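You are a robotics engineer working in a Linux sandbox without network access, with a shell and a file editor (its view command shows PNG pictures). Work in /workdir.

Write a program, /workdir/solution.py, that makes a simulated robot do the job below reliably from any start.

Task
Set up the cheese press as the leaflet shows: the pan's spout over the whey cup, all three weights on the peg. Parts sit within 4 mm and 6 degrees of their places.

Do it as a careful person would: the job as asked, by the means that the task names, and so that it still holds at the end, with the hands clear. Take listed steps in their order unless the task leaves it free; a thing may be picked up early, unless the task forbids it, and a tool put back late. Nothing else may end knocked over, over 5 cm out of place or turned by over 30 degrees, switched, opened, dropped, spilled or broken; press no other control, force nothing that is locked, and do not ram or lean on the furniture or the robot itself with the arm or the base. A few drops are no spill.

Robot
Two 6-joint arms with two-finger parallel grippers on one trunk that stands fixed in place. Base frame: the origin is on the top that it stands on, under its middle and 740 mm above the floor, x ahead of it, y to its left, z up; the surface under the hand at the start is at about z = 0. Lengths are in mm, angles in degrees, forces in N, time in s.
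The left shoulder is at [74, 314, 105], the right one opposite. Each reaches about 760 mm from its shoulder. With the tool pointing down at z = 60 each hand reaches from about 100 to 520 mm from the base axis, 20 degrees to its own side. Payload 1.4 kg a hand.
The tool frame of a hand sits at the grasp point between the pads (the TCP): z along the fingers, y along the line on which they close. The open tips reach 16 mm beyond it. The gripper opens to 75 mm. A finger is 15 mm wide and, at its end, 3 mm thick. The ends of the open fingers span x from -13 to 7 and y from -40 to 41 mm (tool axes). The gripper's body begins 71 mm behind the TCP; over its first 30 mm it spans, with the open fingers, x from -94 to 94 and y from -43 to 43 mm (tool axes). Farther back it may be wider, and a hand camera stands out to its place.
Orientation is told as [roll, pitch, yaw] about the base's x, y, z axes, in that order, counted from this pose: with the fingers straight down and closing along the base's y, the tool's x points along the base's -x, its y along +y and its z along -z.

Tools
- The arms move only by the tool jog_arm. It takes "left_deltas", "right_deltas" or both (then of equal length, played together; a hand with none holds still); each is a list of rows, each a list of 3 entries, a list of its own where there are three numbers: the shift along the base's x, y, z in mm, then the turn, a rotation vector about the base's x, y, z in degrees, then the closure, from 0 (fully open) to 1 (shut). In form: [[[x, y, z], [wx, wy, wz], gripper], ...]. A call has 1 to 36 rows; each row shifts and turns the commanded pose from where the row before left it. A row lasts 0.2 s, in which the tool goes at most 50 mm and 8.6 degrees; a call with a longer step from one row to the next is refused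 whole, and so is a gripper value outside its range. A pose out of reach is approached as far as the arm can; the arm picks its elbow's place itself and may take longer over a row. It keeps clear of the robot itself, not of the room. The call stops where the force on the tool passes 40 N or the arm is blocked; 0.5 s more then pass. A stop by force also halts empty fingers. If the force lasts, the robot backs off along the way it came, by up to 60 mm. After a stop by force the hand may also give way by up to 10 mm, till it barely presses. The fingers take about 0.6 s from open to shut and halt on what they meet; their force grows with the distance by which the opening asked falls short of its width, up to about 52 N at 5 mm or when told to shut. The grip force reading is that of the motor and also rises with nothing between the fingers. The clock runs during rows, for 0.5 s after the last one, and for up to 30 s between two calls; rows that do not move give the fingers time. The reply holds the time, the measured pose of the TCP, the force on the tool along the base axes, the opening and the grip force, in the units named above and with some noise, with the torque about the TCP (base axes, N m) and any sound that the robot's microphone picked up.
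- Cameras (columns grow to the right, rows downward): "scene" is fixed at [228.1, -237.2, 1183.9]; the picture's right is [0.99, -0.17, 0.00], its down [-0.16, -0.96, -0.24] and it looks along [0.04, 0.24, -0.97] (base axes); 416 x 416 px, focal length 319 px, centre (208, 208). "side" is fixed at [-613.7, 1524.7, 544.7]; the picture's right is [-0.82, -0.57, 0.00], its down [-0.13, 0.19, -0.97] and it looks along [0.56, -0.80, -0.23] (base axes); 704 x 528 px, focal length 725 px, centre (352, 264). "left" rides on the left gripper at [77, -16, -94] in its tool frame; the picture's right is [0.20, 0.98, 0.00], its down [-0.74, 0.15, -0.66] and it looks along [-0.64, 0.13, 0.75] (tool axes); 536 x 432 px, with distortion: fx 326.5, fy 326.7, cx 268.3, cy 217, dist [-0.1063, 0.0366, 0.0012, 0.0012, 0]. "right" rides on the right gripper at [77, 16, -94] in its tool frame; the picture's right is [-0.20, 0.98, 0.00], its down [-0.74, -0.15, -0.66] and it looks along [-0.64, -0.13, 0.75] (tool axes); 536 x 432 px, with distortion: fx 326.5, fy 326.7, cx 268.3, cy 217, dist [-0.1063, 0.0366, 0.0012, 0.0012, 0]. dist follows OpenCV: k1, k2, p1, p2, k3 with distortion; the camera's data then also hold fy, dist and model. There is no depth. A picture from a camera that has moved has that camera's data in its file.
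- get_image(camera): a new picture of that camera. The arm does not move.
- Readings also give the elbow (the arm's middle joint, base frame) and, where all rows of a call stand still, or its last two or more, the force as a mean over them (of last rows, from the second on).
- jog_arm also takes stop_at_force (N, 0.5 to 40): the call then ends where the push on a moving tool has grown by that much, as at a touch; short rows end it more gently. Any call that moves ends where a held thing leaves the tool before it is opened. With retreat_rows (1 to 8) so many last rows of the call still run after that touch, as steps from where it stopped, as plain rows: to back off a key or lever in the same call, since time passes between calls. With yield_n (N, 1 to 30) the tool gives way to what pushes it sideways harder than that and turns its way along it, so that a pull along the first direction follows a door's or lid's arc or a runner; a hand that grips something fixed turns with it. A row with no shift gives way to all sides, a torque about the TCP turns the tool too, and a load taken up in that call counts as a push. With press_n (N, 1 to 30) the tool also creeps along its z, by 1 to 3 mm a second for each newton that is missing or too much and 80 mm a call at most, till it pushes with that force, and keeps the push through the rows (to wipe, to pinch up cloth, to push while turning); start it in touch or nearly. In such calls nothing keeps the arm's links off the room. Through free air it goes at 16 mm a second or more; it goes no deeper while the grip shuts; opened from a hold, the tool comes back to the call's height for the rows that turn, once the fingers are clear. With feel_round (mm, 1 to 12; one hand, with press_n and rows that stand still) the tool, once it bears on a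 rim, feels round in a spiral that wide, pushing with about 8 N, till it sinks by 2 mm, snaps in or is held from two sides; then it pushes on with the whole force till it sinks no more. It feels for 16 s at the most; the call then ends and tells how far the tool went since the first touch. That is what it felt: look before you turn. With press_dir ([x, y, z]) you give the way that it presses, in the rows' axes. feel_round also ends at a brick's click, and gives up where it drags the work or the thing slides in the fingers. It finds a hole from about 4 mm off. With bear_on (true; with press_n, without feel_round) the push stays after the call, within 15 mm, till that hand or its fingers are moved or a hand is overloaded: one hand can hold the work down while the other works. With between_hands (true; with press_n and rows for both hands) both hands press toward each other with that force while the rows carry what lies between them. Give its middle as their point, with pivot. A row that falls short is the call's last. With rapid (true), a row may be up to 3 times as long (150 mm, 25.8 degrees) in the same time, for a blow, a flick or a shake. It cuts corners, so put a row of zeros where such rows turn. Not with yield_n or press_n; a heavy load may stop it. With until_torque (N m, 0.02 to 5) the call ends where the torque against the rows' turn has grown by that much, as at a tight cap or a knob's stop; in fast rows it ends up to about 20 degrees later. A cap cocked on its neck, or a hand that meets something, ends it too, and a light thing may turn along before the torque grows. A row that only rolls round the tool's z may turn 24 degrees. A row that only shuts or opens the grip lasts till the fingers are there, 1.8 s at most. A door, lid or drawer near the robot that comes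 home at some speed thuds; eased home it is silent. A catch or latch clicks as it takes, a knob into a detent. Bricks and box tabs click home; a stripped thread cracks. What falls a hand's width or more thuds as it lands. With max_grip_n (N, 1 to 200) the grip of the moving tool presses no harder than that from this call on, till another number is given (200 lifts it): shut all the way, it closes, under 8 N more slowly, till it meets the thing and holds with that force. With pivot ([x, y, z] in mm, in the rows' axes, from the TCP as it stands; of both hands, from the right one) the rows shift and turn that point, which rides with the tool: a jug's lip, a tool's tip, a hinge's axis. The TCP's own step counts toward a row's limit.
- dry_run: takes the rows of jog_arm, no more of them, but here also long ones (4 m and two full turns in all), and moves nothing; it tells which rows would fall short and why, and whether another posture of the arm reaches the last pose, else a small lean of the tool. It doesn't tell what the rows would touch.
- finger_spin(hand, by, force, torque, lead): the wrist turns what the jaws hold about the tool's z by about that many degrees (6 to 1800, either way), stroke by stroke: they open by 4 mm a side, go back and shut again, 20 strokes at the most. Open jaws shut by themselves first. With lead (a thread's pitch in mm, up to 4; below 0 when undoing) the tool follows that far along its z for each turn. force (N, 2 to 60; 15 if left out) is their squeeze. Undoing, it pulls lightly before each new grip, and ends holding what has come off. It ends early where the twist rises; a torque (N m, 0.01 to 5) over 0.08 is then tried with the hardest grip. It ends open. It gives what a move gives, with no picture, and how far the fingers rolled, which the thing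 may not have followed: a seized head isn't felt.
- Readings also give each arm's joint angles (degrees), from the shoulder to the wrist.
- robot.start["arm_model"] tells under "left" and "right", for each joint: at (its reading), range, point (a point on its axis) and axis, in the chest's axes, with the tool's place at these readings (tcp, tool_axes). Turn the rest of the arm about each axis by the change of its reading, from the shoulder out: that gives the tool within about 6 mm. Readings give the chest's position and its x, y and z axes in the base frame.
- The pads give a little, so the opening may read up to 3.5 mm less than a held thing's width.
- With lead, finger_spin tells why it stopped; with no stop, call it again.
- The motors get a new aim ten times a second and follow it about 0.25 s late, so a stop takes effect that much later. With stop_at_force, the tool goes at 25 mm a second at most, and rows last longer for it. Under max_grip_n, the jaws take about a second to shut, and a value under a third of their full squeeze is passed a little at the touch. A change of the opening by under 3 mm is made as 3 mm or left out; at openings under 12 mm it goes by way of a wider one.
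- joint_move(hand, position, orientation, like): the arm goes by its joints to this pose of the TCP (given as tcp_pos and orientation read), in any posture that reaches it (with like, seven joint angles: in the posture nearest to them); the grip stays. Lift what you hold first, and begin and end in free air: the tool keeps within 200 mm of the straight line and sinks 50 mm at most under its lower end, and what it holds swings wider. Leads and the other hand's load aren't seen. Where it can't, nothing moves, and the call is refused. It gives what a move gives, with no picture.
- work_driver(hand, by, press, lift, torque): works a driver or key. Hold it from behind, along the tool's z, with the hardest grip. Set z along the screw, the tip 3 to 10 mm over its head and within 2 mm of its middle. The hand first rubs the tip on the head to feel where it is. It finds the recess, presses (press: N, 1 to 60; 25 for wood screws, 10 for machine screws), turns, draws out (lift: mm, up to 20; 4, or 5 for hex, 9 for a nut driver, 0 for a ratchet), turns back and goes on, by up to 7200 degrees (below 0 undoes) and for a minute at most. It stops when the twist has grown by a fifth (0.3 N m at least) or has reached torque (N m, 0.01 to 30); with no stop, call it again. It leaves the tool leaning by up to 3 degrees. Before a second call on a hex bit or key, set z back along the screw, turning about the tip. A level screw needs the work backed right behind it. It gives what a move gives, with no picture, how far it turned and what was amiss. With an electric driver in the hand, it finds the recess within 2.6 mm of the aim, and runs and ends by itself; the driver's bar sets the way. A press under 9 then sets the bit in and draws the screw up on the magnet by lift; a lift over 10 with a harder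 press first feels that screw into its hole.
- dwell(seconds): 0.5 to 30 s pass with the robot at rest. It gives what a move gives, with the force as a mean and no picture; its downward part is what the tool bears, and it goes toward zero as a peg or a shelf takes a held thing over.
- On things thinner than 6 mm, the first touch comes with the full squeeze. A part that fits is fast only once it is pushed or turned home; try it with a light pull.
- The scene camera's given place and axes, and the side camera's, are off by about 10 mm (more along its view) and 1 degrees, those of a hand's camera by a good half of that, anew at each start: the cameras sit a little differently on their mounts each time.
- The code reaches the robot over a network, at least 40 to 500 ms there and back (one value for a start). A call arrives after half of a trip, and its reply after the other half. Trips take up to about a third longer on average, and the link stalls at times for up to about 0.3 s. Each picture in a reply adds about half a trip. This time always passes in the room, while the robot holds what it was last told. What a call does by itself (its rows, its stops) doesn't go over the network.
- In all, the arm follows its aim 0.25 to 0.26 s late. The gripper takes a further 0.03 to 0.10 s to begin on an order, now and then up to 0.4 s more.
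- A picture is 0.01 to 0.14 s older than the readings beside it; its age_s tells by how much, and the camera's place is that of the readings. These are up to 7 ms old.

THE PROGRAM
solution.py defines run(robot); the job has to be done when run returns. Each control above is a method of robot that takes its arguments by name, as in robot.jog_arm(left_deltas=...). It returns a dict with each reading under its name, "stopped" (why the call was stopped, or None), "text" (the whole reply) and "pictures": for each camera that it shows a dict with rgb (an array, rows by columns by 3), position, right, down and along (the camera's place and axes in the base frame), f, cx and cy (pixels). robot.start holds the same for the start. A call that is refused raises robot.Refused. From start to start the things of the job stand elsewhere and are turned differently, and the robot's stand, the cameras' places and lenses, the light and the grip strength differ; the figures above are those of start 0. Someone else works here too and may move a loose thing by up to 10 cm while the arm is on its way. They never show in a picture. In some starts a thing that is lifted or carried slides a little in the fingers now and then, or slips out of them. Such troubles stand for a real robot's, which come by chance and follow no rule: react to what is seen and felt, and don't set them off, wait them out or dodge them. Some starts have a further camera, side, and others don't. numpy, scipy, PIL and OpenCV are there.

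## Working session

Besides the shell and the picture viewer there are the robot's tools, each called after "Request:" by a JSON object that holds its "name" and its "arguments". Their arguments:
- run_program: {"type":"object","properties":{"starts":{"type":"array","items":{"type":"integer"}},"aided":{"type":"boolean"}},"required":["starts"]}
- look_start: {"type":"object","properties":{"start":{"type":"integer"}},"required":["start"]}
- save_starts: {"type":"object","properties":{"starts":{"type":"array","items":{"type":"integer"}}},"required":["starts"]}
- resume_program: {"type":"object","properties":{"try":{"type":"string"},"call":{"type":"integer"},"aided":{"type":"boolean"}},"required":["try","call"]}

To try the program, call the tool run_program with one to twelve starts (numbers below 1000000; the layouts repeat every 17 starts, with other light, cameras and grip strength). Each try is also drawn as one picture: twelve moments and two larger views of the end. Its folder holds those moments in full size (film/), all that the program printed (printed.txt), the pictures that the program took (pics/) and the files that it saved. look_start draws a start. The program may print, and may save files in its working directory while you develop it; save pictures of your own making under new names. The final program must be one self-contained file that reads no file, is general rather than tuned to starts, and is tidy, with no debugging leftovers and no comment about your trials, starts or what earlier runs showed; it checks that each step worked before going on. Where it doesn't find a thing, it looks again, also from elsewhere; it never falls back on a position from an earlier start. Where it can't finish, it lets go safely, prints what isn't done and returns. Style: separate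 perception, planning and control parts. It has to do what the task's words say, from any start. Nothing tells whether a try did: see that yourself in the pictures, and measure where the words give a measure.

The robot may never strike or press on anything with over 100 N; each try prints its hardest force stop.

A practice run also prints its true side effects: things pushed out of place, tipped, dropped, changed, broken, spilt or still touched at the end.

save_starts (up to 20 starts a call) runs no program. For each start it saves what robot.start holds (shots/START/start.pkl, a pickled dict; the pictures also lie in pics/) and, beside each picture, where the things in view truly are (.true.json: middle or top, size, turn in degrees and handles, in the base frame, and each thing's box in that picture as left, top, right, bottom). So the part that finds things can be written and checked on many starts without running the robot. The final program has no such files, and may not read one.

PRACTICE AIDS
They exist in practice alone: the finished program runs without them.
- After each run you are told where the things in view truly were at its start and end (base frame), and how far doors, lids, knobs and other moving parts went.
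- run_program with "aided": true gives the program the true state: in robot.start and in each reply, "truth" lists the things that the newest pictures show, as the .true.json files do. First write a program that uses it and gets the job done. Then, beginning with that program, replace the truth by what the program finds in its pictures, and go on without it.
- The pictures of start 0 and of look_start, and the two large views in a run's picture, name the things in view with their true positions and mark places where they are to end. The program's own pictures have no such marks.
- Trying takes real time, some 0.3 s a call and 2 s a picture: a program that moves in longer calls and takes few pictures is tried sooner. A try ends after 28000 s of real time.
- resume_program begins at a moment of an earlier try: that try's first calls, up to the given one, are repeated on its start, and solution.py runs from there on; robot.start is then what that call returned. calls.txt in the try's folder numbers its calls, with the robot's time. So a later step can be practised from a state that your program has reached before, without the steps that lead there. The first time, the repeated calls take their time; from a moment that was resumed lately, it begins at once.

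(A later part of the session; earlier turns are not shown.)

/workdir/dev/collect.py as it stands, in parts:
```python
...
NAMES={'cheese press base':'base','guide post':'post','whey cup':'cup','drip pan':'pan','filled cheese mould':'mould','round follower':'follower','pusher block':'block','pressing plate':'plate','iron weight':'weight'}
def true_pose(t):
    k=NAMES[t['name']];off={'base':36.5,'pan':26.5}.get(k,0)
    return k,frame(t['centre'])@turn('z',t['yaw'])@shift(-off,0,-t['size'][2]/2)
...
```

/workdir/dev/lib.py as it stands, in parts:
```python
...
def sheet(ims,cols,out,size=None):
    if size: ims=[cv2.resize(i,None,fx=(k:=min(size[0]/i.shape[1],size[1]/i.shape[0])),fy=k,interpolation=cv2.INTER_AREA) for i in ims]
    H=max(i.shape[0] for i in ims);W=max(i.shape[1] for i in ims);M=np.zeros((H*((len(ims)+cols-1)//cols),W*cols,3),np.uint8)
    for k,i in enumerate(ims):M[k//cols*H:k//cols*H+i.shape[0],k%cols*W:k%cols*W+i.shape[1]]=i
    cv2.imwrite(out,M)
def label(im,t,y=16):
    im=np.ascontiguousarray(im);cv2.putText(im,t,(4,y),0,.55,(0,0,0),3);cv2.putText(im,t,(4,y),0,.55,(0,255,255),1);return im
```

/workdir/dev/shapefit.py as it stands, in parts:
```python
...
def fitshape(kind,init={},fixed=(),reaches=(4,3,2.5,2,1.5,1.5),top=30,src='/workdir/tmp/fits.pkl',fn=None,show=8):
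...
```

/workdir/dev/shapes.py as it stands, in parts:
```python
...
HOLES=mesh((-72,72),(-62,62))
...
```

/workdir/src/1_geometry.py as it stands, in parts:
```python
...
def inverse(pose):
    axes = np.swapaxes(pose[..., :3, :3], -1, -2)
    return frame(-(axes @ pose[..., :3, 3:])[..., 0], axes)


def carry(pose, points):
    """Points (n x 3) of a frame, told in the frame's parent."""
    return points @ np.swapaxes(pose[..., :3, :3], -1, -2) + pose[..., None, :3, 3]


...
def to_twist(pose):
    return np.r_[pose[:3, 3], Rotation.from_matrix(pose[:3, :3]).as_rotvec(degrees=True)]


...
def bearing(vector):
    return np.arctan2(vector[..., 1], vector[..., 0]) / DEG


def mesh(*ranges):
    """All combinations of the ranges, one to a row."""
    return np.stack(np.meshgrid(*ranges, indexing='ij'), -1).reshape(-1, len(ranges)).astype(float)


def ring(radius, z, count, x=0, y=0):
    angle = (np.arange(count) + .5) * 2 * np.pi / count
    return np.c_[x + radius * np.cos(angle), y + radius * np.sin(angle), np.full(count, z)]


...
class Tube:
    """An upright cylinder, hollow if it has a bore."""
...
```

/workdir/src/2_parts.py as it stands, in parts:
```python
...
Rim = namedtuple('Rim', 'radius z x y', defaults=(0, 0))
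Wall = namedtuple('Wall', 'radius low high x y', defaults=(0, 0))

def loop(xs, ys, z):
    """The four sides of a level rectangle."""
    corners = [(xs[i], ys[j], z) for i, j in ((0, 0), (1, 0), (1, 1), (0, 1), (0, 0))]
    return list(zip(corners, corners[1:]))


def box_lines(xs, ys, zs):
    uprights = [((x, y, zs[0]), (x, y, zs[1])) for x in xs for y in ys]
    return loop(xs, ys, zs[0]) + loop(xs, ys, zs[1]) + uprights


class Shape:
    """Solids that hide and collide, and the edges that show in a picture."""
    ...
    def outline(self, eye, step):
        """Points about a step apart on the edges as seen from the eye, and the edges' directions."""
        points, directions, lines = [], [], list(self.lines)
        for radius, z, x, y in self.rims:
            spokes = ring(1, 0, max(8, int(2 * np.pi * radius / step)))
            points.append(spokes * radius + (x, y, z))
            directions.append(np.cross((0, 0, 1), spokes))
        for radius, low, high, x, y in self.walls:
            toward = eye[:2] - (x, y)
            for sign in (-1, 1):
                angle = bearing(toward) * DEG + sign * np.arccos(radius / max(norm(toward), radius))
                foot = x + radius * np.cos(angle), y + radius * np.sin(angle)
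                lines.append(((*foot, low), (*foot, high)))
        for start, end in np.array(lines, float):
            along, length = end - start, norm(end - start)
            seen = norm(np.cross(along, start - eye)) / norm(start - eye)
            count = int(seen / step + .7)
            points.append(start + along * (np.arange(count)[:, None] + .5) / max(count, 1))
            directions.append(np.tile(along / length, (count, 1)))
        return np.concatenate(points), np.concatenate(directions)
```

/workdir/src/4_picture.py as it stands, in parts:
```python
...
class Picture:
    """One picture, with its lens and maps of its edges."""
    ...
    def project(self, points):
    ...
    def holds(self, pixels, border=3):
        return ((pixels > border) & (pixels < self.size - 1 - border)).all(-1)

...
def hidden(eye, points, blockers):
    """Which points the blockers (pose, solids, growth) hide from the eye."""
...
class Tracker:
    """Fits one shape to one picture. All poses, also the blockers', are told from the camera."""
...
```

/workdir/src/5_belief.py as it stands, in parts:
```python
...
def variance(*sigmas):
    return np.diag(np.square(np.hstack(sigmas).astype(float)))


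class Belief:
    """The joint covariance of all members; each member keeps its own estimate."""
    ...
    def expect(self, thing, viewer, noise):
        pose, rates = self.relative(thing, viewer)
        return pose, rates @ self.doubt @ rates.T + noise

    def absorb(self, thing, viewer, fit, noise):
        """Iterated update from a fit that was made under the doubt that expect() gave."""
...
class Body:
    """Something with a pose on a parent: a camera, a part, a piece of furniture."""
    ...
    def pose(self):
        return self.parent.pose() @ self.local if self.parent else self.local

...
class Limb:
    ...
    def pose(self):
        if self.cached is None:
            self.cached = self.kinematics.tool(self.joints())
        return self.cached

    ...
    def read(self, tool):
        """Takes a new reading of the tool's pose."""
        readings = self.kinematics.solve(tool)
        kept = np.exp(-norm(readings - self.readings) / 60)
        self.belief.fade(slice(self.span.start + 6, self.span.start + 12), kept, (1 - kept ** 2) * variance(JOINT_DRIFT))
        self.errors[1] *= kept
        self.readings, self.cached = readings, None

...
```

View /workdir/tmp/a.png

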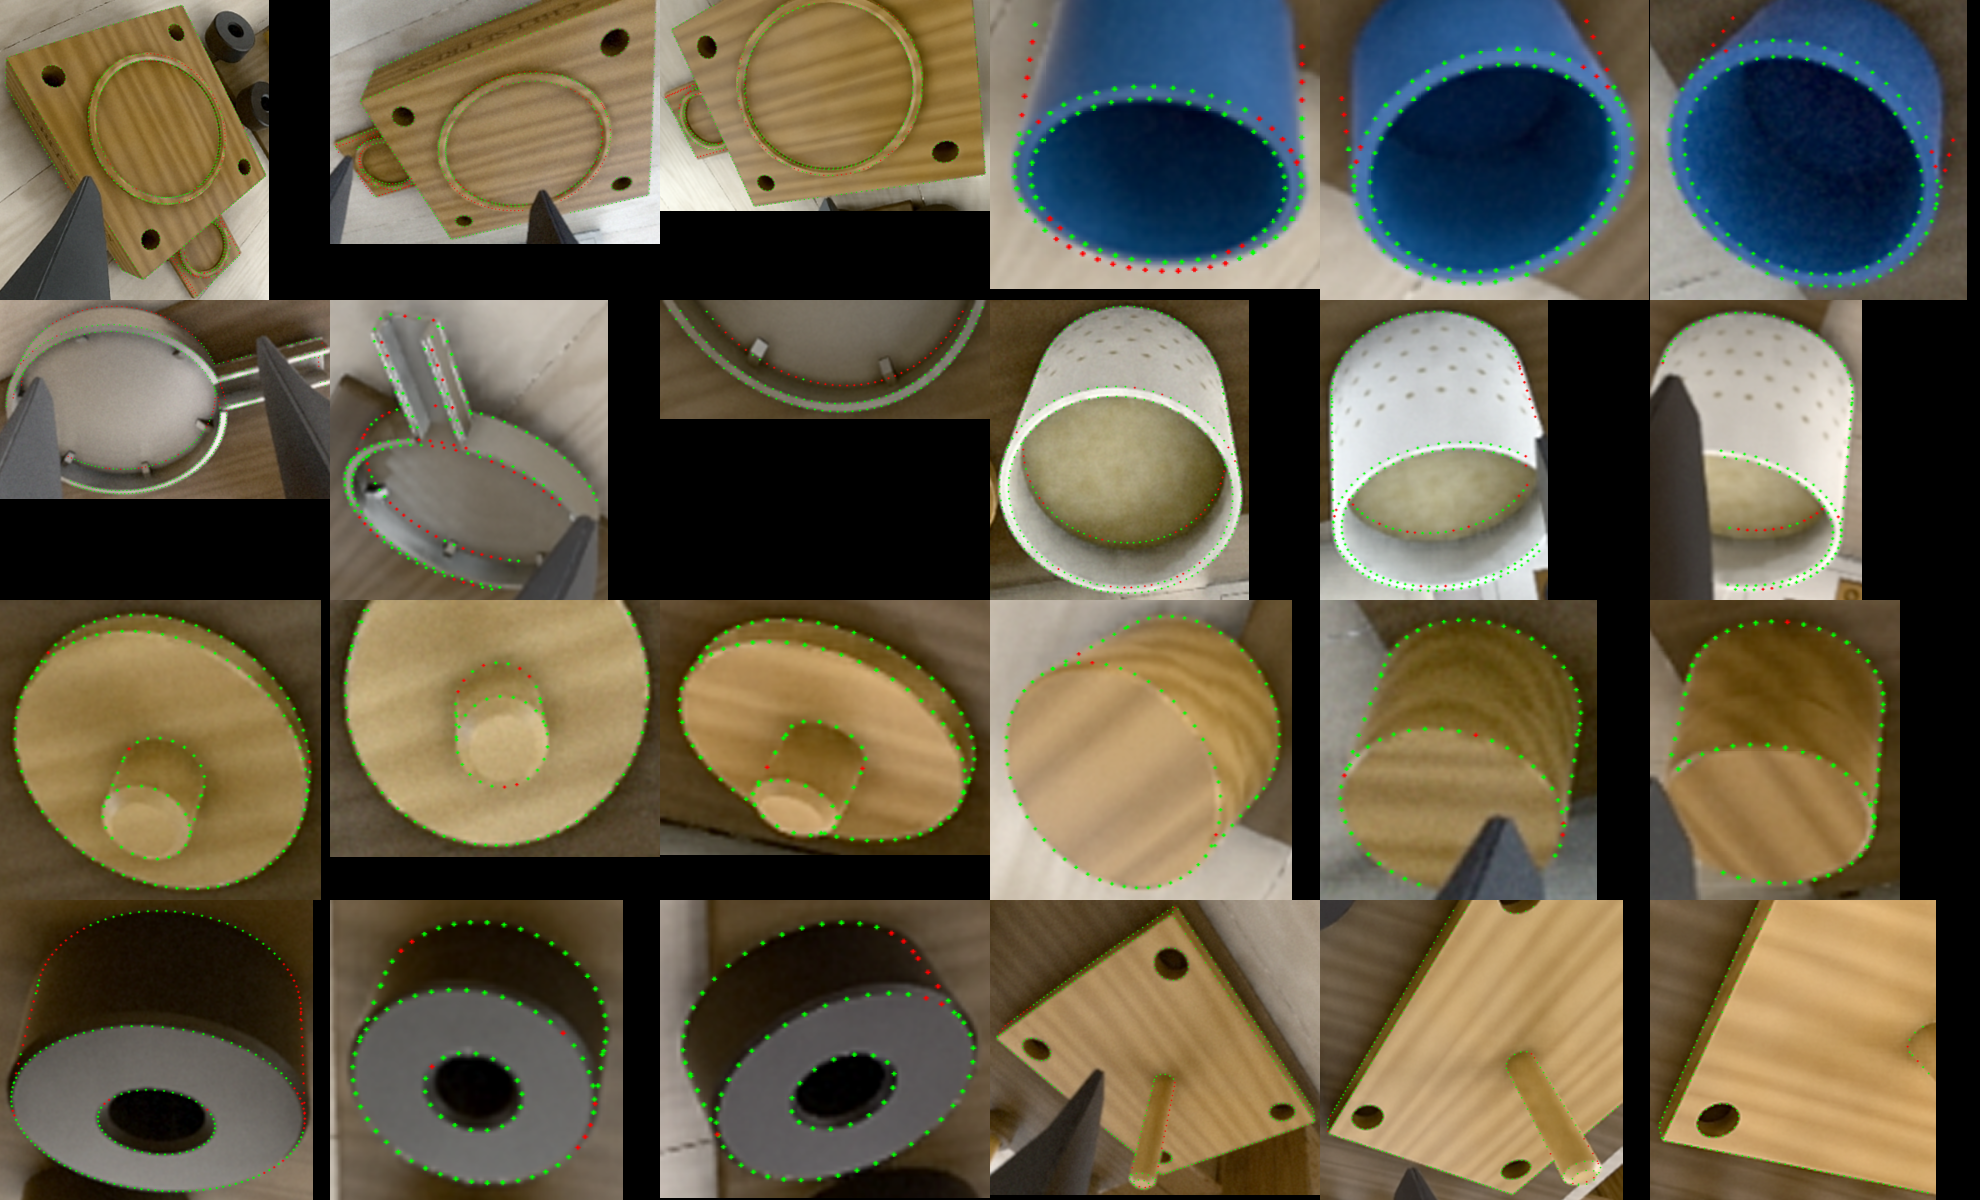

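```bash
cd /workdir; python3 - <<'E'
s=open('src/2_parts.py').read()
s=s.replace("Wall = namedtuple('Wall', 'radius low high x y', defaults=(0, 0))","Wall = namedtuple('Wall', 'radius low high x y flare', defaults=(0, 0, 0))")
s=s.replace("""        for radius, low, high, x, y in self.walls:
            toward = eye[:2] - (x, y)
            for sign in (-1, 1):
                angle = bearing(toward) * DEG + sign * np.arccos(radius / max(norm(toward), radius))
                foot = x + radius * np.cos(angle), y + radius * np.sin(angle)
                lines.append(((*foot, low), (*foot, high)))
""","""        for radius, low, high, x, y, flare in self.walls:
            toward = eye[:2] - (x, y)
            cosine = (radius + flare * (eye[2] - low) / (high - low)) / (norm(toward) + 1e-9)
            for angle in bearing(toward) * DEG + np.arccos(np.clip(cosine, -1, 1)) * np.array([-1, 1]):
                lines.append([(x + r * np.cos(angle), y + r * np.sin(angle), z)
                              for r, z in ((radius, low), (radius + flare, high))])
""")
open('src/2_parts.py','w').write(s)
E
cat >> dev/shapes.py <<'E'
def cup(ri=25.3,r=27.5,rb=25):
    return Shape([Tube(rb,0,20,rb-2),Tube((r+rb)/2,20,38,(r+rb)/2-2),Tube(r,38,40,ri)],rims=[Rim(r,40),Rim(ri,40),Rim(rb,0)],walls=[Wall(rb,0,40,flare=r-rb)])
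def follower(t=12,rt=38,z0=1.5,z1=11,kr=11,kh=34,kt=8):
    return Shape([Tube(39,z0,z1),Tube(rt,z1,t),Tube(kr,t,kh),Tube(kt,kh,37)],rims=[Rim(39,z0),Rim(rt,t),Rim(kr,t),Rim(kr,kh),Rim(kt,37)],walls=[Wall(39,z0,z1),Wall(kr,t,kh)])
def block(z0=1,z1=44): return Shape([Tube(26,z0,z1)],rims=[Rim(26,z0),Rim(26,z1)],walls=[Wall(26,z0,z1)])
def weight(ri=11,rt=26,z0=1,rh=9,zh=24): return Shape([Tube(27,z0,25,11),Tube(rt,25,26,ri),Tube(12,0,zh,rh)],rims=[Rim(27,z0),Rim(rt,26),Rim(ri,26),Rim(rh,zh)],walls=[Wall(27,z0,25)])
def pan(ri=55.5,fl=3,sw=11,si=8,s0=3,s1=16,sx=111.5,e0=3,e1=16):
    return Shape([Tube(58.5,0,20,ri),Tube(58,0,fl),Box((57,sx),(si,sw),(max(s0,e0),min(s1,e1))),Box((57,sx),(-sw,-si),(max(s0,e0),min(s1,e1)))],rims=[Rim(58.5,20),Rim(ri,20),Rim(58.5,0),Rim(ri,fl)],walls=[Wall(58.5,0,20)],
      lines=[((59,s*y,z),(sx,s*y,e)) for s in(-1,1) for y,z,e in((sw,s1,e1),(si,s1,e1),(sw,s0,e0))]+[((sx,s*sw,e0),(sx,s*sw,e1)) for s in(-1,1)]+[((sx,-sw,e0),(sx,sw,e0))])
def post(sr=15,sh=25,zc=182.5,rt=5.5): return Shape([Tube(8,0,zc),Tube(rt,zc,185),Tube(sr,0,sh)],rims=[Rim(8,zc),Rim(rt,185),Rim(sr,sh),Rim(sr,0),Rim(8,sh)],walls=[Wall(8,sh,zc),Wall(sr,0,sh)])
def base(tw=36.5,th=8,cx=129.5,ci=27.5,co=32,ch=12,ri=60,ro=65,rh=54,hr=8.3,rb=65,cb=32):
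    return Shape([Box((-95,95),(-85,85),(0,50)),Box((95,168),(-tw,tw),(0,th)),Tube(min(ro,rb),50,rh,ri),Tube(min(co,cb),th,ch,ci,x=cx)],
      rims=[Rim(hr,50,*h) for h in HOLES]+[Rim(ri,rh),Rim(ro,rh),Rim(rb,50),Rim(ci,ch,cx),Rim(co,ch,cx),Rim(cb,th,cx)],
      lines=box_lines((-95,95),(-85,85),(0,50))+box_lines((95,168),(-tw,tw),(0,th)))
E
python3 dev/collect.py; cat > tmp/sf.py <<'E'
import sys;sys.path.insert(0,'/workdir/dev')
from shapefit import *
R=(3,3,2.5,2,2,1.5,1.5,1.5,1.5)
for k in 'base cup pan follower block weight post'.split(): fitshape(k,reaches=R)
F=[f for f in pickle.load(open('tmp/fits.pkl','rb'))];ims=[]
def ortho(f,xs,ys,z):
    p=Picture(f['pic']);G=mesh(ys,xs,[z])[:,[1,0,2]];u=p.project(carry(f['pose'],G)).reshape(len(ys),len(xs),2).astype(np.float32)
    return cv2.remap(f['pic']['rgb'][...,::-1],u,None,cv2.INTER_CUBIC)
for f in sorted([f for f in F if f['kind']=='pan'],key=lambda f:-f['n'])[:6]:
    im=ortho(f,np.arange(-70,120,.4),np.arange(70,-70,-.4),10)
    for r in(44,48):cv2.circle(im,(175,175),int(r/.4),(0,255,0),1)
    ims.append(im)
for f in sorted([f for f in F if f['kind']=='base' and Picture(f['pic']).holds(Picture(f['pic']).project(carry(f['pose'],np.array([[165.,0,10]]))),20).all() and inverse(f['pose'])[0,3]>120],key=lambda f:norm(inverse(f['pose'])[:3,3]-[130,0,0]))[:6]:
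    p=Picture(f['pic']);u=p.project(carry(f['pose'],np.array([[130.,0,10]])))[0].astype(int);x,y=np.maximum(u-[75,55],0)
    ims.append(cv2.resize(f['pic']['rgb'][y:y+110,x:x+150,::-1],None,fx=3.1,fy=3.1,interpolation=cv2.INTER_CUBIC))
sheet(ims,4,'tmp/a.png')
E
python3 tmp/sf.py
```

```text
base 30 q 0.74 {'tw': 39.65, 'th': 5.82, 'cx': 128.3, 'ci': 26.36, 'co': 32.1, 'ch': 10.28, 'ri': 59.81, 'ro': 65.66, 'rh': 52.75, 'hr': 8.18, 'rb': 65.09, 'cb': 31.87}
cup 14 q 0.89 {'ri': 25.08, 'r': 28.32, 'rb': 24.7}
pan 30 q 0.71 {'ri': 55.24, 'fl': 5.49, 'sw': 11.21, 'si': 8.24, 's0': 4.08, 's1': 15.99, 'sx': 110.59, 'e0': 3.25, 'e1': 14.9}
follower 30 q 0.88 {'t': 10.92, 'rt': 39.09, 'z0': 1.59, 'z1': 11.0, 'kr': 10.98, 'kh': 33.84, 'kt': 8.1}
block 21 q 0.83 {'z0': 0.33, 'z1': 43.56}
weight 30 q 0.80 {'ri': 10.69, 'rt': 25.99, 'z0': 1.09, 'rh': 8.83, 'zh': 24.07}
post 30 q 0.85 {'sr': 15.64, 'sh': 23.99, 'zc': 181.61, 'rt': 4.82}
```

View /workdir/tmp/a.png

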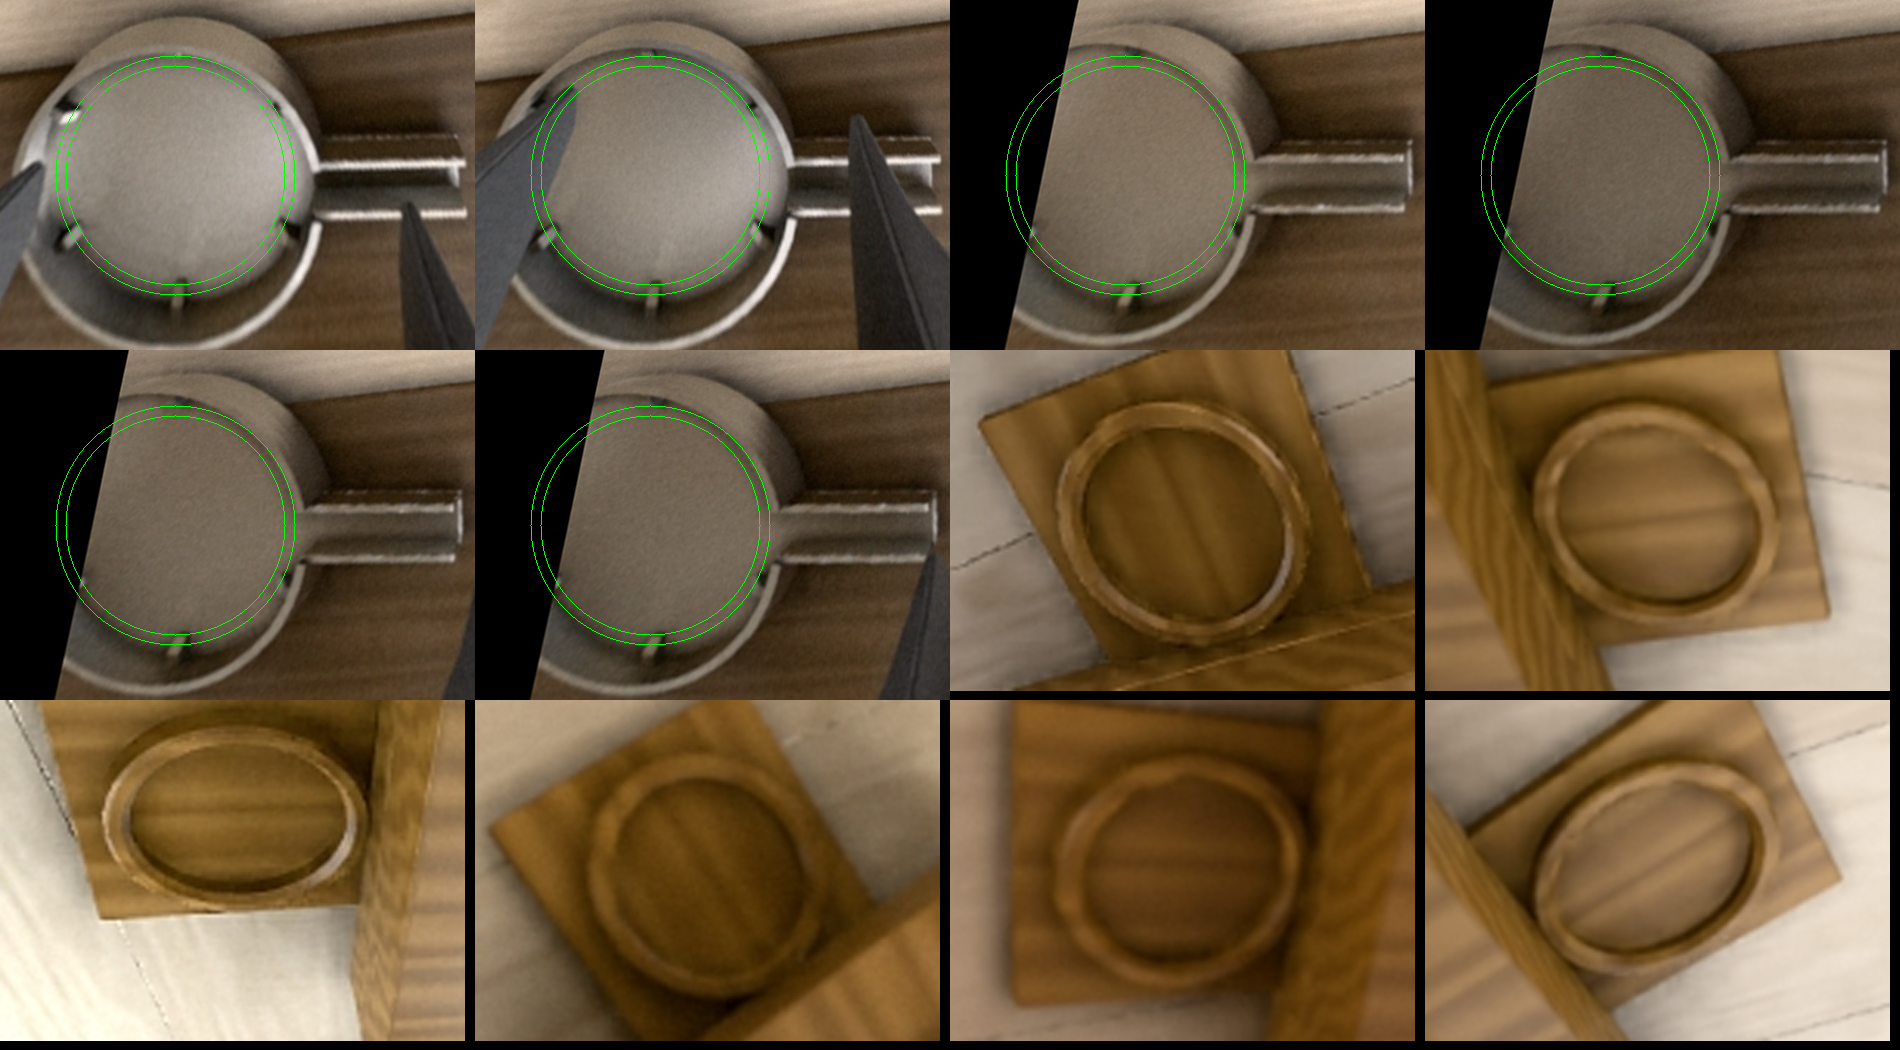

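```bash
cd /workdir; cat > dev/colours.py <<'E'
import sys,glob,pickle,json;sys.path.insert(0,'/workdir/dev')
from collect import *
SP={'base':ring(40,50,12),'plate':ring(45,14,12),'pan':ring(25,4,12),'mould':ring(44.2,40,12),'curd':ring(15,50,12),'follower':ring(25,12,12),'block':ring(14,45,12),'cup':ring(26.3,25,16),'weight':ring(19,26,12),'post':np.c_[np.zeros((8,2)),np.linspace(50,170,8)]}
rng=np.random.default_rng(0);R={}
def add(k,c): R.setdefault(k,[]).append(c)
def sample(p,T,k,sh,bl):
    P=carry(T,SP[k]);u=p.project(P);ok=p.holds(u)&(~hidden(np.zeros(3),P,[(T,sh.solids,-.5)]+bl) if k!='post' else True)
    if ok.sum()>2: u=u[ok].round().astype(int);return np.median(p.image[u[:,1],u[:,0]],0)
for f in sorted(glob.glob('/workdir/runs/009_*/log.pkl')):
    l=[l for l in pickle.load(open(f,'rb')) if l['kind']=='pic'][0];p=Picture(l['pic']);B=Belief();cam=Body(B,None,p.told_pose,variance(10,10,15,1,1,1));parts=[]
    for t in l['truth']:
        if t['name'] in NAMES:
            k,T=true_pose(t);tl=max(t['tilt']*.8,.05);b=Body(B,None,T,variance(.4+tl*.3,.4+tl*.3,.3+tl*.3,tl,tl,.4));b.kind=k;b.shape=getattr(S,k)();parts.append(b)
    parts.sort(key=lambda b:-b.shape.reach*(b.kind!='post'));line=[]
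    for b in parts:
        N=variance([.3]*3,[.2]*3);e,d=B.expect(b,cam,N);fit=Tracker(p,b.shape).fit(e,d,rng);line.append(f'{b.kind[:3]}{fit.quality*100:.0f}')
        if fit.quality>.4:B.absorb(b,cam,fit,N)
    print(f[-18:-8],' '.join(line),to_twist(inverse(p.told_pose)@cam.local))
    C=inverse(cam.pose())
    for b in parts:
        for k in [b.kind]+['curd']*(b.kind=='mould'):
            c=sample(p,C@b.pose(),k,b.shape,[])
            if c is not None:add('S '+k,c)
    for k,P in(('table',[200,-60,0]),('board',[490,520,8] )):
        u=p.project(carry(C,np.array([P],float)))[0].round().astype(int);add('S '+k,p.image[u[1],u[0]])
for f in pickle.load(open('/workdir/tmp/fits.pkl','rb')):
    p=Picture(f['pic'])
    for k in [f['kind']]+['curd']*(f['kind']=='mould'):
        c=sample(p,f['pose'],k,getattr(S,f['kind'])(),f['bl'])
        if c is not None:add('H '+k,c)
for k in sorted(R,key=lambda k:k[2:]):
    c=np.array(R[k]);v=c.max(1);w=(c[:,0]-c[:,2])/(v+10);g=(c[:,1]-(c[:,0]+c[:,2])/2)/(v+10);q=lambda x:np.percentile(x,[2,20,50,80,98])
    print(f'{k:11}{len(c):4} val',q(v).round(),'warm',q(w),'green',q(g))
E
python3 dev/colours.py
```

```text
09_start34 bas78 pla83 pan73 mou84 fol79 cup77 blo92 wei84 wei86 wei91 pos72 pos83 pos81 pos80 [  0.66  -1.72 -11.3   -0.24   0.01   0.35]
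09_start36 bas70 pla78 pan64 mou77 fol80 cup64 blo86 wei82 wei82 wei87 pos76 pos76 pos70 pos74 [ -0.04   4.46 -10.25  -0.8   -0.48  -0.71]
09_start37 bas75 pla91 pan71 mou75 fol84 cup79 blo82 wei89 wei88 wei95 pos73 pos74 pos62 pos80 [ 8.7  -6.47 -4.01  0.23 -0.23  0.57]
09_start39 bas74 pla84 pan74 mou78 fol84 cup77 blo78 wei68 wei64 wei78 pos74 pos74 pos69 pos74 [ -3.86   0.68 -10.15   0.48   0.09  -0.23]
09_start41 bas72 pla86 pan77 mou79 fol74 cup77 blo88 wei87 wei83 wei87 pos70 pos70 pos62 pos69 [  5.41   3.68 -12.57   0.25  -0.29   0.34]
09_start42 bas76 pla91 pan79 mou76 fol87 cup79 blo90 wei88 wei93 wei92 pos79 pos77 pos70 pos71 [ 3.67 -2.8  -1.66 -0.4   0.25  0.05]
09_start43 bas79 pla89 pan78 mou85 fol84 cup85 blo91 wei87 wei89 wei91 pos74 pos81 pos70 pos83 [ 2.76  4.12  8.81 -1.13 -0.67  0.5 ]
09_start44 bas72 pla82 pan69 mou76 fol78 cup71 blo89 wei85 wei78 wei87 pos73 pos75 pos62 pos64 [ 0.85  7.05  7.14  0.02 -0.38  0.05]
09_start46 bas73 pla90 pan77 mou77 fol88 cup91 blo84 wei79 wei89 wei91 pos80 pos73 pos72 pos77 [ 0.72  0.42  7.27  0.39 -0.24 -1.35]
09_start50 bas73 pla76 pan74 mou77 fol82 cup68 blo74 wei86 wei90 wei88 pos74 pos76 pos65 pos71 [ -1.19  13.52 -10.5    0.34  -0.22  -0.31]
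S base       10 val [119. 123. 130. 143. 180.] warm [0.5  0.52 0.55 0.59 0.65] green [0.02 0.03 0.04 0.05 0.06]
H base      114 val [113. 123. 135. 152. 170.] warm [0.31 0.47 0.54 0.63 0.7 ] green [-0.01  0.01  0.03  0.05  0.09]
S block      10 val [109. 116. 125. 140. 185.] warm [0.53 0.58 0.63 0.65 0.7 ] green [0.03 0.05 0.06 0.07 0.08]
H block      21 val [119. 129. 138. 160. 169.] warm [0.37 0.5  0.56 0.62 0.69] green [0.01 0.03 0.05 0.06 0.06]
S board      10 val [ 52.  64.  80.  87. 104.] warm [0.35 0.39 0.44 0.51 0.54] green [0.01 0.02 0.03 0.05 0.06]
S cup        10 val [ 67.  75.  92. 104. 128.] warm [-0.59 -0.54 -0.5  -0.39 -0.15] green [-0.1  -0.09 -0.04 -0.03 -0.01]
H cup        13 val [ 85.  99. 107. 121. 134.] warm [-0.71 -0.63 -0.59 -0.52 -0.42] green [-0.11 -0.08 -0.05 -0.04  0.03]
S curd       10 val [133. 133. 144. 162. 231.] warm [0.22 0.24 0.28 0.34 0.37] green [0.07 0.08 0.09 0.1  0.1 ]
H curd       28 val [139. 155. 168. 192. 221.] warm [0.15 0.21 0.26 0.31 0.37] green [0.06 0.08 0.09 0.1  0.11]
S follower   10 val [112. 125. 130. 141. 199.] warm [0.53 0.55 0.62 0.65 0.7 ] green [0.05 0.05 0.07 0.08 0.08]
H follower   34 val [133. 145. 154. 170. 185.] warm [0.41 0.47 0.56 0.6  0.64] green [0.03 0.04 0.05 0.06 0.08]
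S mould      10 val [141. 147. 167. 188. 224.] warm [-0.05  0.04  0.05  0.09  0.13] green [0.   0.   0.02 0.02 0.03]
H mould      32 val [145. 166. 184. 203. 218.] warm [-0.09 -0.03  0.08  0.11  0.15] green [0.   0.01 0.02 0.02 0.03]
S pan        10 val [ 85.  92. 103. 132. 145.] warm [0.08 0.11 0.23 0.25 0.27] green [-0.02  0.01  0.01  0.03  0.04]
H pan        26 val [ 83.  96. 113. 162. 182.] warm [-0.05  0.11  0.21  0.26  0.45] green [-0.    0.01  0.02  0.03  0.05]
S plate      10 val [164. 170. 180. 196. 242.] warm [0.45 0.48 0.5  0.55 0.58] green [0.02 0.03 0.05 0.05 0.08]
H plate      25 val [149. 179. 192. 204. 239.] warm [0.41 0.46 0.5  0.53 0.57] green [0.03 0.03 0.04 0.05 0.05]
S post       40 val [115. 127. 136. 160. 182.] warm [0.48 0.58 0.62 0.65 0.68] green [0.03 0.05 0.06 0.07 0.08]
H post       85 val [ 34.  76. 141. 162. 182.] warm [-0.02  0.41  0.63  0.7   0.75] green [-0.02  0.03  0.06  0.07  0.11]
S table      10 val [173. 176. 188. 198. 249.] warm [0.03 0.08 0.13 0.18 0.19] green [-0.   -0.    0.01  0.02  0.02]
S weight     30 val [27. 34. 40. 53. 72.] warm [-0.    0.06  0.13  0.2   0.38] green [-0.06 -0.04 -0.    0.01  0.02]
H weight    162 val [ 29.  45.  65.  96. 149.] warm [-0.12 -0.    0.09  0.24  0.36] green [-0.04 -0.01  0.01  0.03  0.05]
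```

```bash
cd /workdir; cat >> src/2_parts.py <<'E'
def cross_lugs():
    return [Tube(5, 0, 12, x=x, y=y) for x, y, _ in ring(51, 0, 6)]


def spout_lines():
    sides = [((59, s * y, z), (111, s * y, z - 1)) for s in (-1, 1) for y, z in ((11.2, 16), (8.2, 16), (11.2, 4))]
    return sides + [((111, s * 11.2, 3), (111, s * 11.2, 15)) for s in (-1, 1)] + [((111, -11, 3), (111, 11, 3))]


HOLES = mesh((-72, 72), (-62, 62))
CUP_SEAT = 128

# period: the turn after which a part looks the same (0 if round). spots: points of its colour.
# A grip pinches at a height, aside of the axis (on a wall) or across it, with the tool leaning.
Kind = namedtuple('Kind', 'name shape period colour spots rest mass grip', defaults=(0, None))
Grip = namedtuple('Grip', 'width opening force heights leans aside headings',
                  defaults=((0,), tuple(range(0, 360, 10))))

BASE = Kind('base', Shape(
    [Box((-95, 95), (-85, 85), (0, 50)), Box((95, 168), (-40, 40), (0, 6)),
     Tube(65, 50, 52.8, 60), Tube(32, 6, 10.3, 26.4, CUP_SEAT)],
    rims=[Rim(8.2, 50, *hole) for hole in HOLES]
    + [Rim(59.9, 52.8), Rim(65.4, 52.8), Rim(65.2, 50), Rim(26.4, 10.3, CUP_SEAT), Rim(32, 10.3, CUP_SEAT)],
    lines=box_lines((-95, 95), (-85, 85), (0, 50)) + loop((95, 168), (-40, 40), 6) + loop((95, 168), (-40, 40), 0)),
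    360, 'wood', np.r_[ring(76, 50, 12), ring(40, 50, 4)], 0)
CUP = Kind('whey cup', Shape(
    [Tube(24.4, 0, 20, 22), Tube(26.2, 20, 38, 23.5), Tube(27.9, 38, 40, 24.8), Tube(24, 0, 3)],
    rims=[Rim(27.9, 40), Rim(24.8, 40), Rim(24.4, 0)], walls=[Wall(24.4, 0, 40, flare=3.5)]),
    0, 'blue', ring(18, 40, 10), 7, .03, Grip(55, 75, 14, (32,), (0, 10, 20, 30, 40)))
PAN = Kind('drip pan', Shape(
    [Tube(58.5, 0, 20, 55.3), Tube(58, 0, 4), Box((57, 111), (8.2, 11.2), (4, 15)),
     Box((57, 111), (-11.2, -8.2), (4, 15)), Box((57, 111), (-11, 11), (4, 6))],
    rims=[Rim(58.5, 20), Rim(55.3, 20), Rim(58.5, 0)], walls=[Wall(58.5, 0, 20)], lines=spout_lines()),
    360, 'steel', np.r_[ring(42, 15, 10), ring(15, 15, 4)], 7, .1,
    Grip(3, 24, 60, (21,), (0, 10, 20, 30, 40), (-56.9, 56.9), tuple(range(30, 360, 60))))
MOULD = Kind('cheese mould', Shape(
    [Tube(44, 0, 80, 40.8), Tube(41, 0, 50)],
    rims=[Rim(44, 80), Rim(40.8, 80), Rim(44, 0)], walls=[Wall(44, 0, 80)]),
    0, 'pale', np.r_[ring(30, 80, 10), ring(25, 25, 6)], 7, .3,
    Grip(3, 26, 60, (71,), (0, 10, 20, 30, 40), (-42.4, 42.4)))
FOLLOWER = Kind('follower', Shape(
    [Tube(39, 1, 11), Tube(11, 11, 34), Tube(8, 34, 37)],
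    rims=[Rim(39, 1.2), Rim(39, 11), Rim(11, 11.5), Rim(11, 34), Rim(8.1, 37)],
    walls=[Wall(39, 1, 11), Wall(11, 12, 34)]),
    0, 'wood', np.r_[ring(31, 11, 10), ring(10, 20, 3)], 7, .04, Grip(22, 44, 40, (30,), (0, 10, 20, 30, 40, 50)))
BLOCK = Kind('pusher block', Shape(
    [Tube(26, 0, 44)], rims=[Rim(26, .6), Rim(26, 44)], walls=[Wall(26, .6, 44)]),
    0, 'wood', np.r_[ring(18, 45, 8), ring(15, 12, 5)], 7, .06, Grip(52, 75, 40, (29,), (0, 10, 20, 30, 40, 50)))
POST = Kind('guide post', Shape(
    [Tube(8, 3, 182), Tube(5, 0, 185)],
    rims=[Rim(8, 182), Rim(5, 185), Rim(8, 3), Rim(5, 0)], walls=[Wall(8, 3, 182)]),
    0, 'wood', np.linspace((0, 0, 40), (0, 0, 178), 14), 8, .025, Grip(16, 44, 60, (125, 140, 155), (20, 30, 40, 50)))
PLATE = Kind('pressing plate', Shape(
    [Box((-95, 95), (-80, 80), (0, 13.6)), Tube(7.8, 13, 102), Tube(5, 102, 105)],
    rims=[Rim(10.2, 13.6, *hole) for hole in HOLES] + [Rim(7.8, 13.6), Rim(7.8, 102), Rim(5, 105)],
    walls=[Wall(7.8, 14, 102)], lines=box_lines((-95, 95), (-80, 80), (0, 13.6))),
    180, 'wood', np.r_[ring(72, 14, 12), ring(35, 14, 4)], 8, .28, Grip(16, 50, 60, (70, 85), (30, 40, 45, 50, 55)))
WEIGHT = Kind('weight', Shape(
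    [Tube(27, 1, 25, 11), Tube(26, 25, 26, 10.7), Tube(12, 0, 24, 8.8)],
    rims=[Rim(27, 1), Rim(26, 26), Rim(10.7, 26)], walls=[Wall(27, 1, 25)]),
    0, 'iron', np.r_[ring(19, 26, 10), ring(15, 8, 4)], 7, .41, Grip(54, 75, 60, (18,), (30, 35, 40, 45, 50)))

SOCKET = Kind('socket', Shape([Tube(15.7, 0, 24, 8.5)], rims=[Rim(15.7, 24), Rim(15.7, 0)], walls=[Wall(15.7, 0, 24)]),
              0, 'iron', None, 8)
STANDING_POST = POST._replace(shape=Shape(
    POST.shape.solids + SOCKET.shape.solids, POST.shape.rims + SOCKET.shape.rims + [Rim(8, 24)],
    POST.shape.walls + SOCKET.shape.walls))


E
python3 - <<'E'
s=open('/workdir/src/2_parts.py').read()
s=s.replace('''def cross_lugs():
    return [Tube(5, 0, 12, x=x, y=y) for x, y, _ in ring(51, 0, 6)]


''','')
open('/workdir/src/2_parts.py','w').write(s)
E
cat > dev/furn.py <<'E'
import sys,glob,pickle;sys.path.insert(0,'/workdir/dev')
from collect import *
rng=np.random.default_rng(0);ims=[];cams={}
KK={'base':BASE,'post':STANDING_POST,'cup':CUP,'pan':PAN,'mould':MOULD,'follower':FOLLOWER,'block':BLOCK,'plate':PLATE,'weight':WEIGHT}
for f in sorted(glob.glob('/workdir/runs/009_*/log.pkl')):
    l=[l for l in pickle.load(open(f,'rb')) if l['kind']=='pic'][0];p=Picture(l['pic']);B=Belief();cam=Body(B,None,p.told_pose,variance(10,10,15,1,1,1));parts=[]
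    for t in l['truth']:
        if t['name'] in NAMES:
            k,T=true_pose(t);tl=max(t['tilt']*.8,.05);b=Body(B,None,T,variance(.4+tl*.3,.4+tl*.3,.3+tl*.3,tl,tl,.4));b.shape=KK[k].shape;parts.append(b)
    for b in sorted(parts,key=lambda b:-b.shape.reach*(b.shape.height<150)):
        N=variance([.3]*3,[.2]*3);e,d=B.expect(b,cam,N);fit=Tracker(p,b.shape).fit(e,d,rng)
        if fit.quality>.4:B.absorb(b,cam,fit,N)
    cams[f]=(l['pic'],cam.pose())
    xs=np.arange(860,400,-2.);ys=np.arange(340,-640,-2.)
    for z in(0,86):
        u=p.project(carry(inverse(cam.pose()),mesh(xs,ys,[z]))).reshape(len(xs),len(ys),2).astype(np.float32);im=cv2.remap(l['pic']['rgb'][...,::-1],u,None,cv2.INTER_CUBIC)
        if z==0: A=im
        else: A[:,280:]=im[:,280:]
    for x in range(500,860,100): cv2.line(A,(0,(860-x)//2),(489,(860-x)//2),(0,0,255),1)
    for y in range(-600,340,100): cv2.line(A,((340-y)//2,0),((340-y)//2,229),(0,0,255) if y else (0,255,0),1)
    ims.append(label(A,str(cam.pose()[:3,3].round())))
pickle.dump(cams,open('/workdir/tmp/cams.pkl','wb'));sheet(ims,4,'/workdir/tmp/a.png')
E
python3 dev/furn.py
```

```text
(no output)
```

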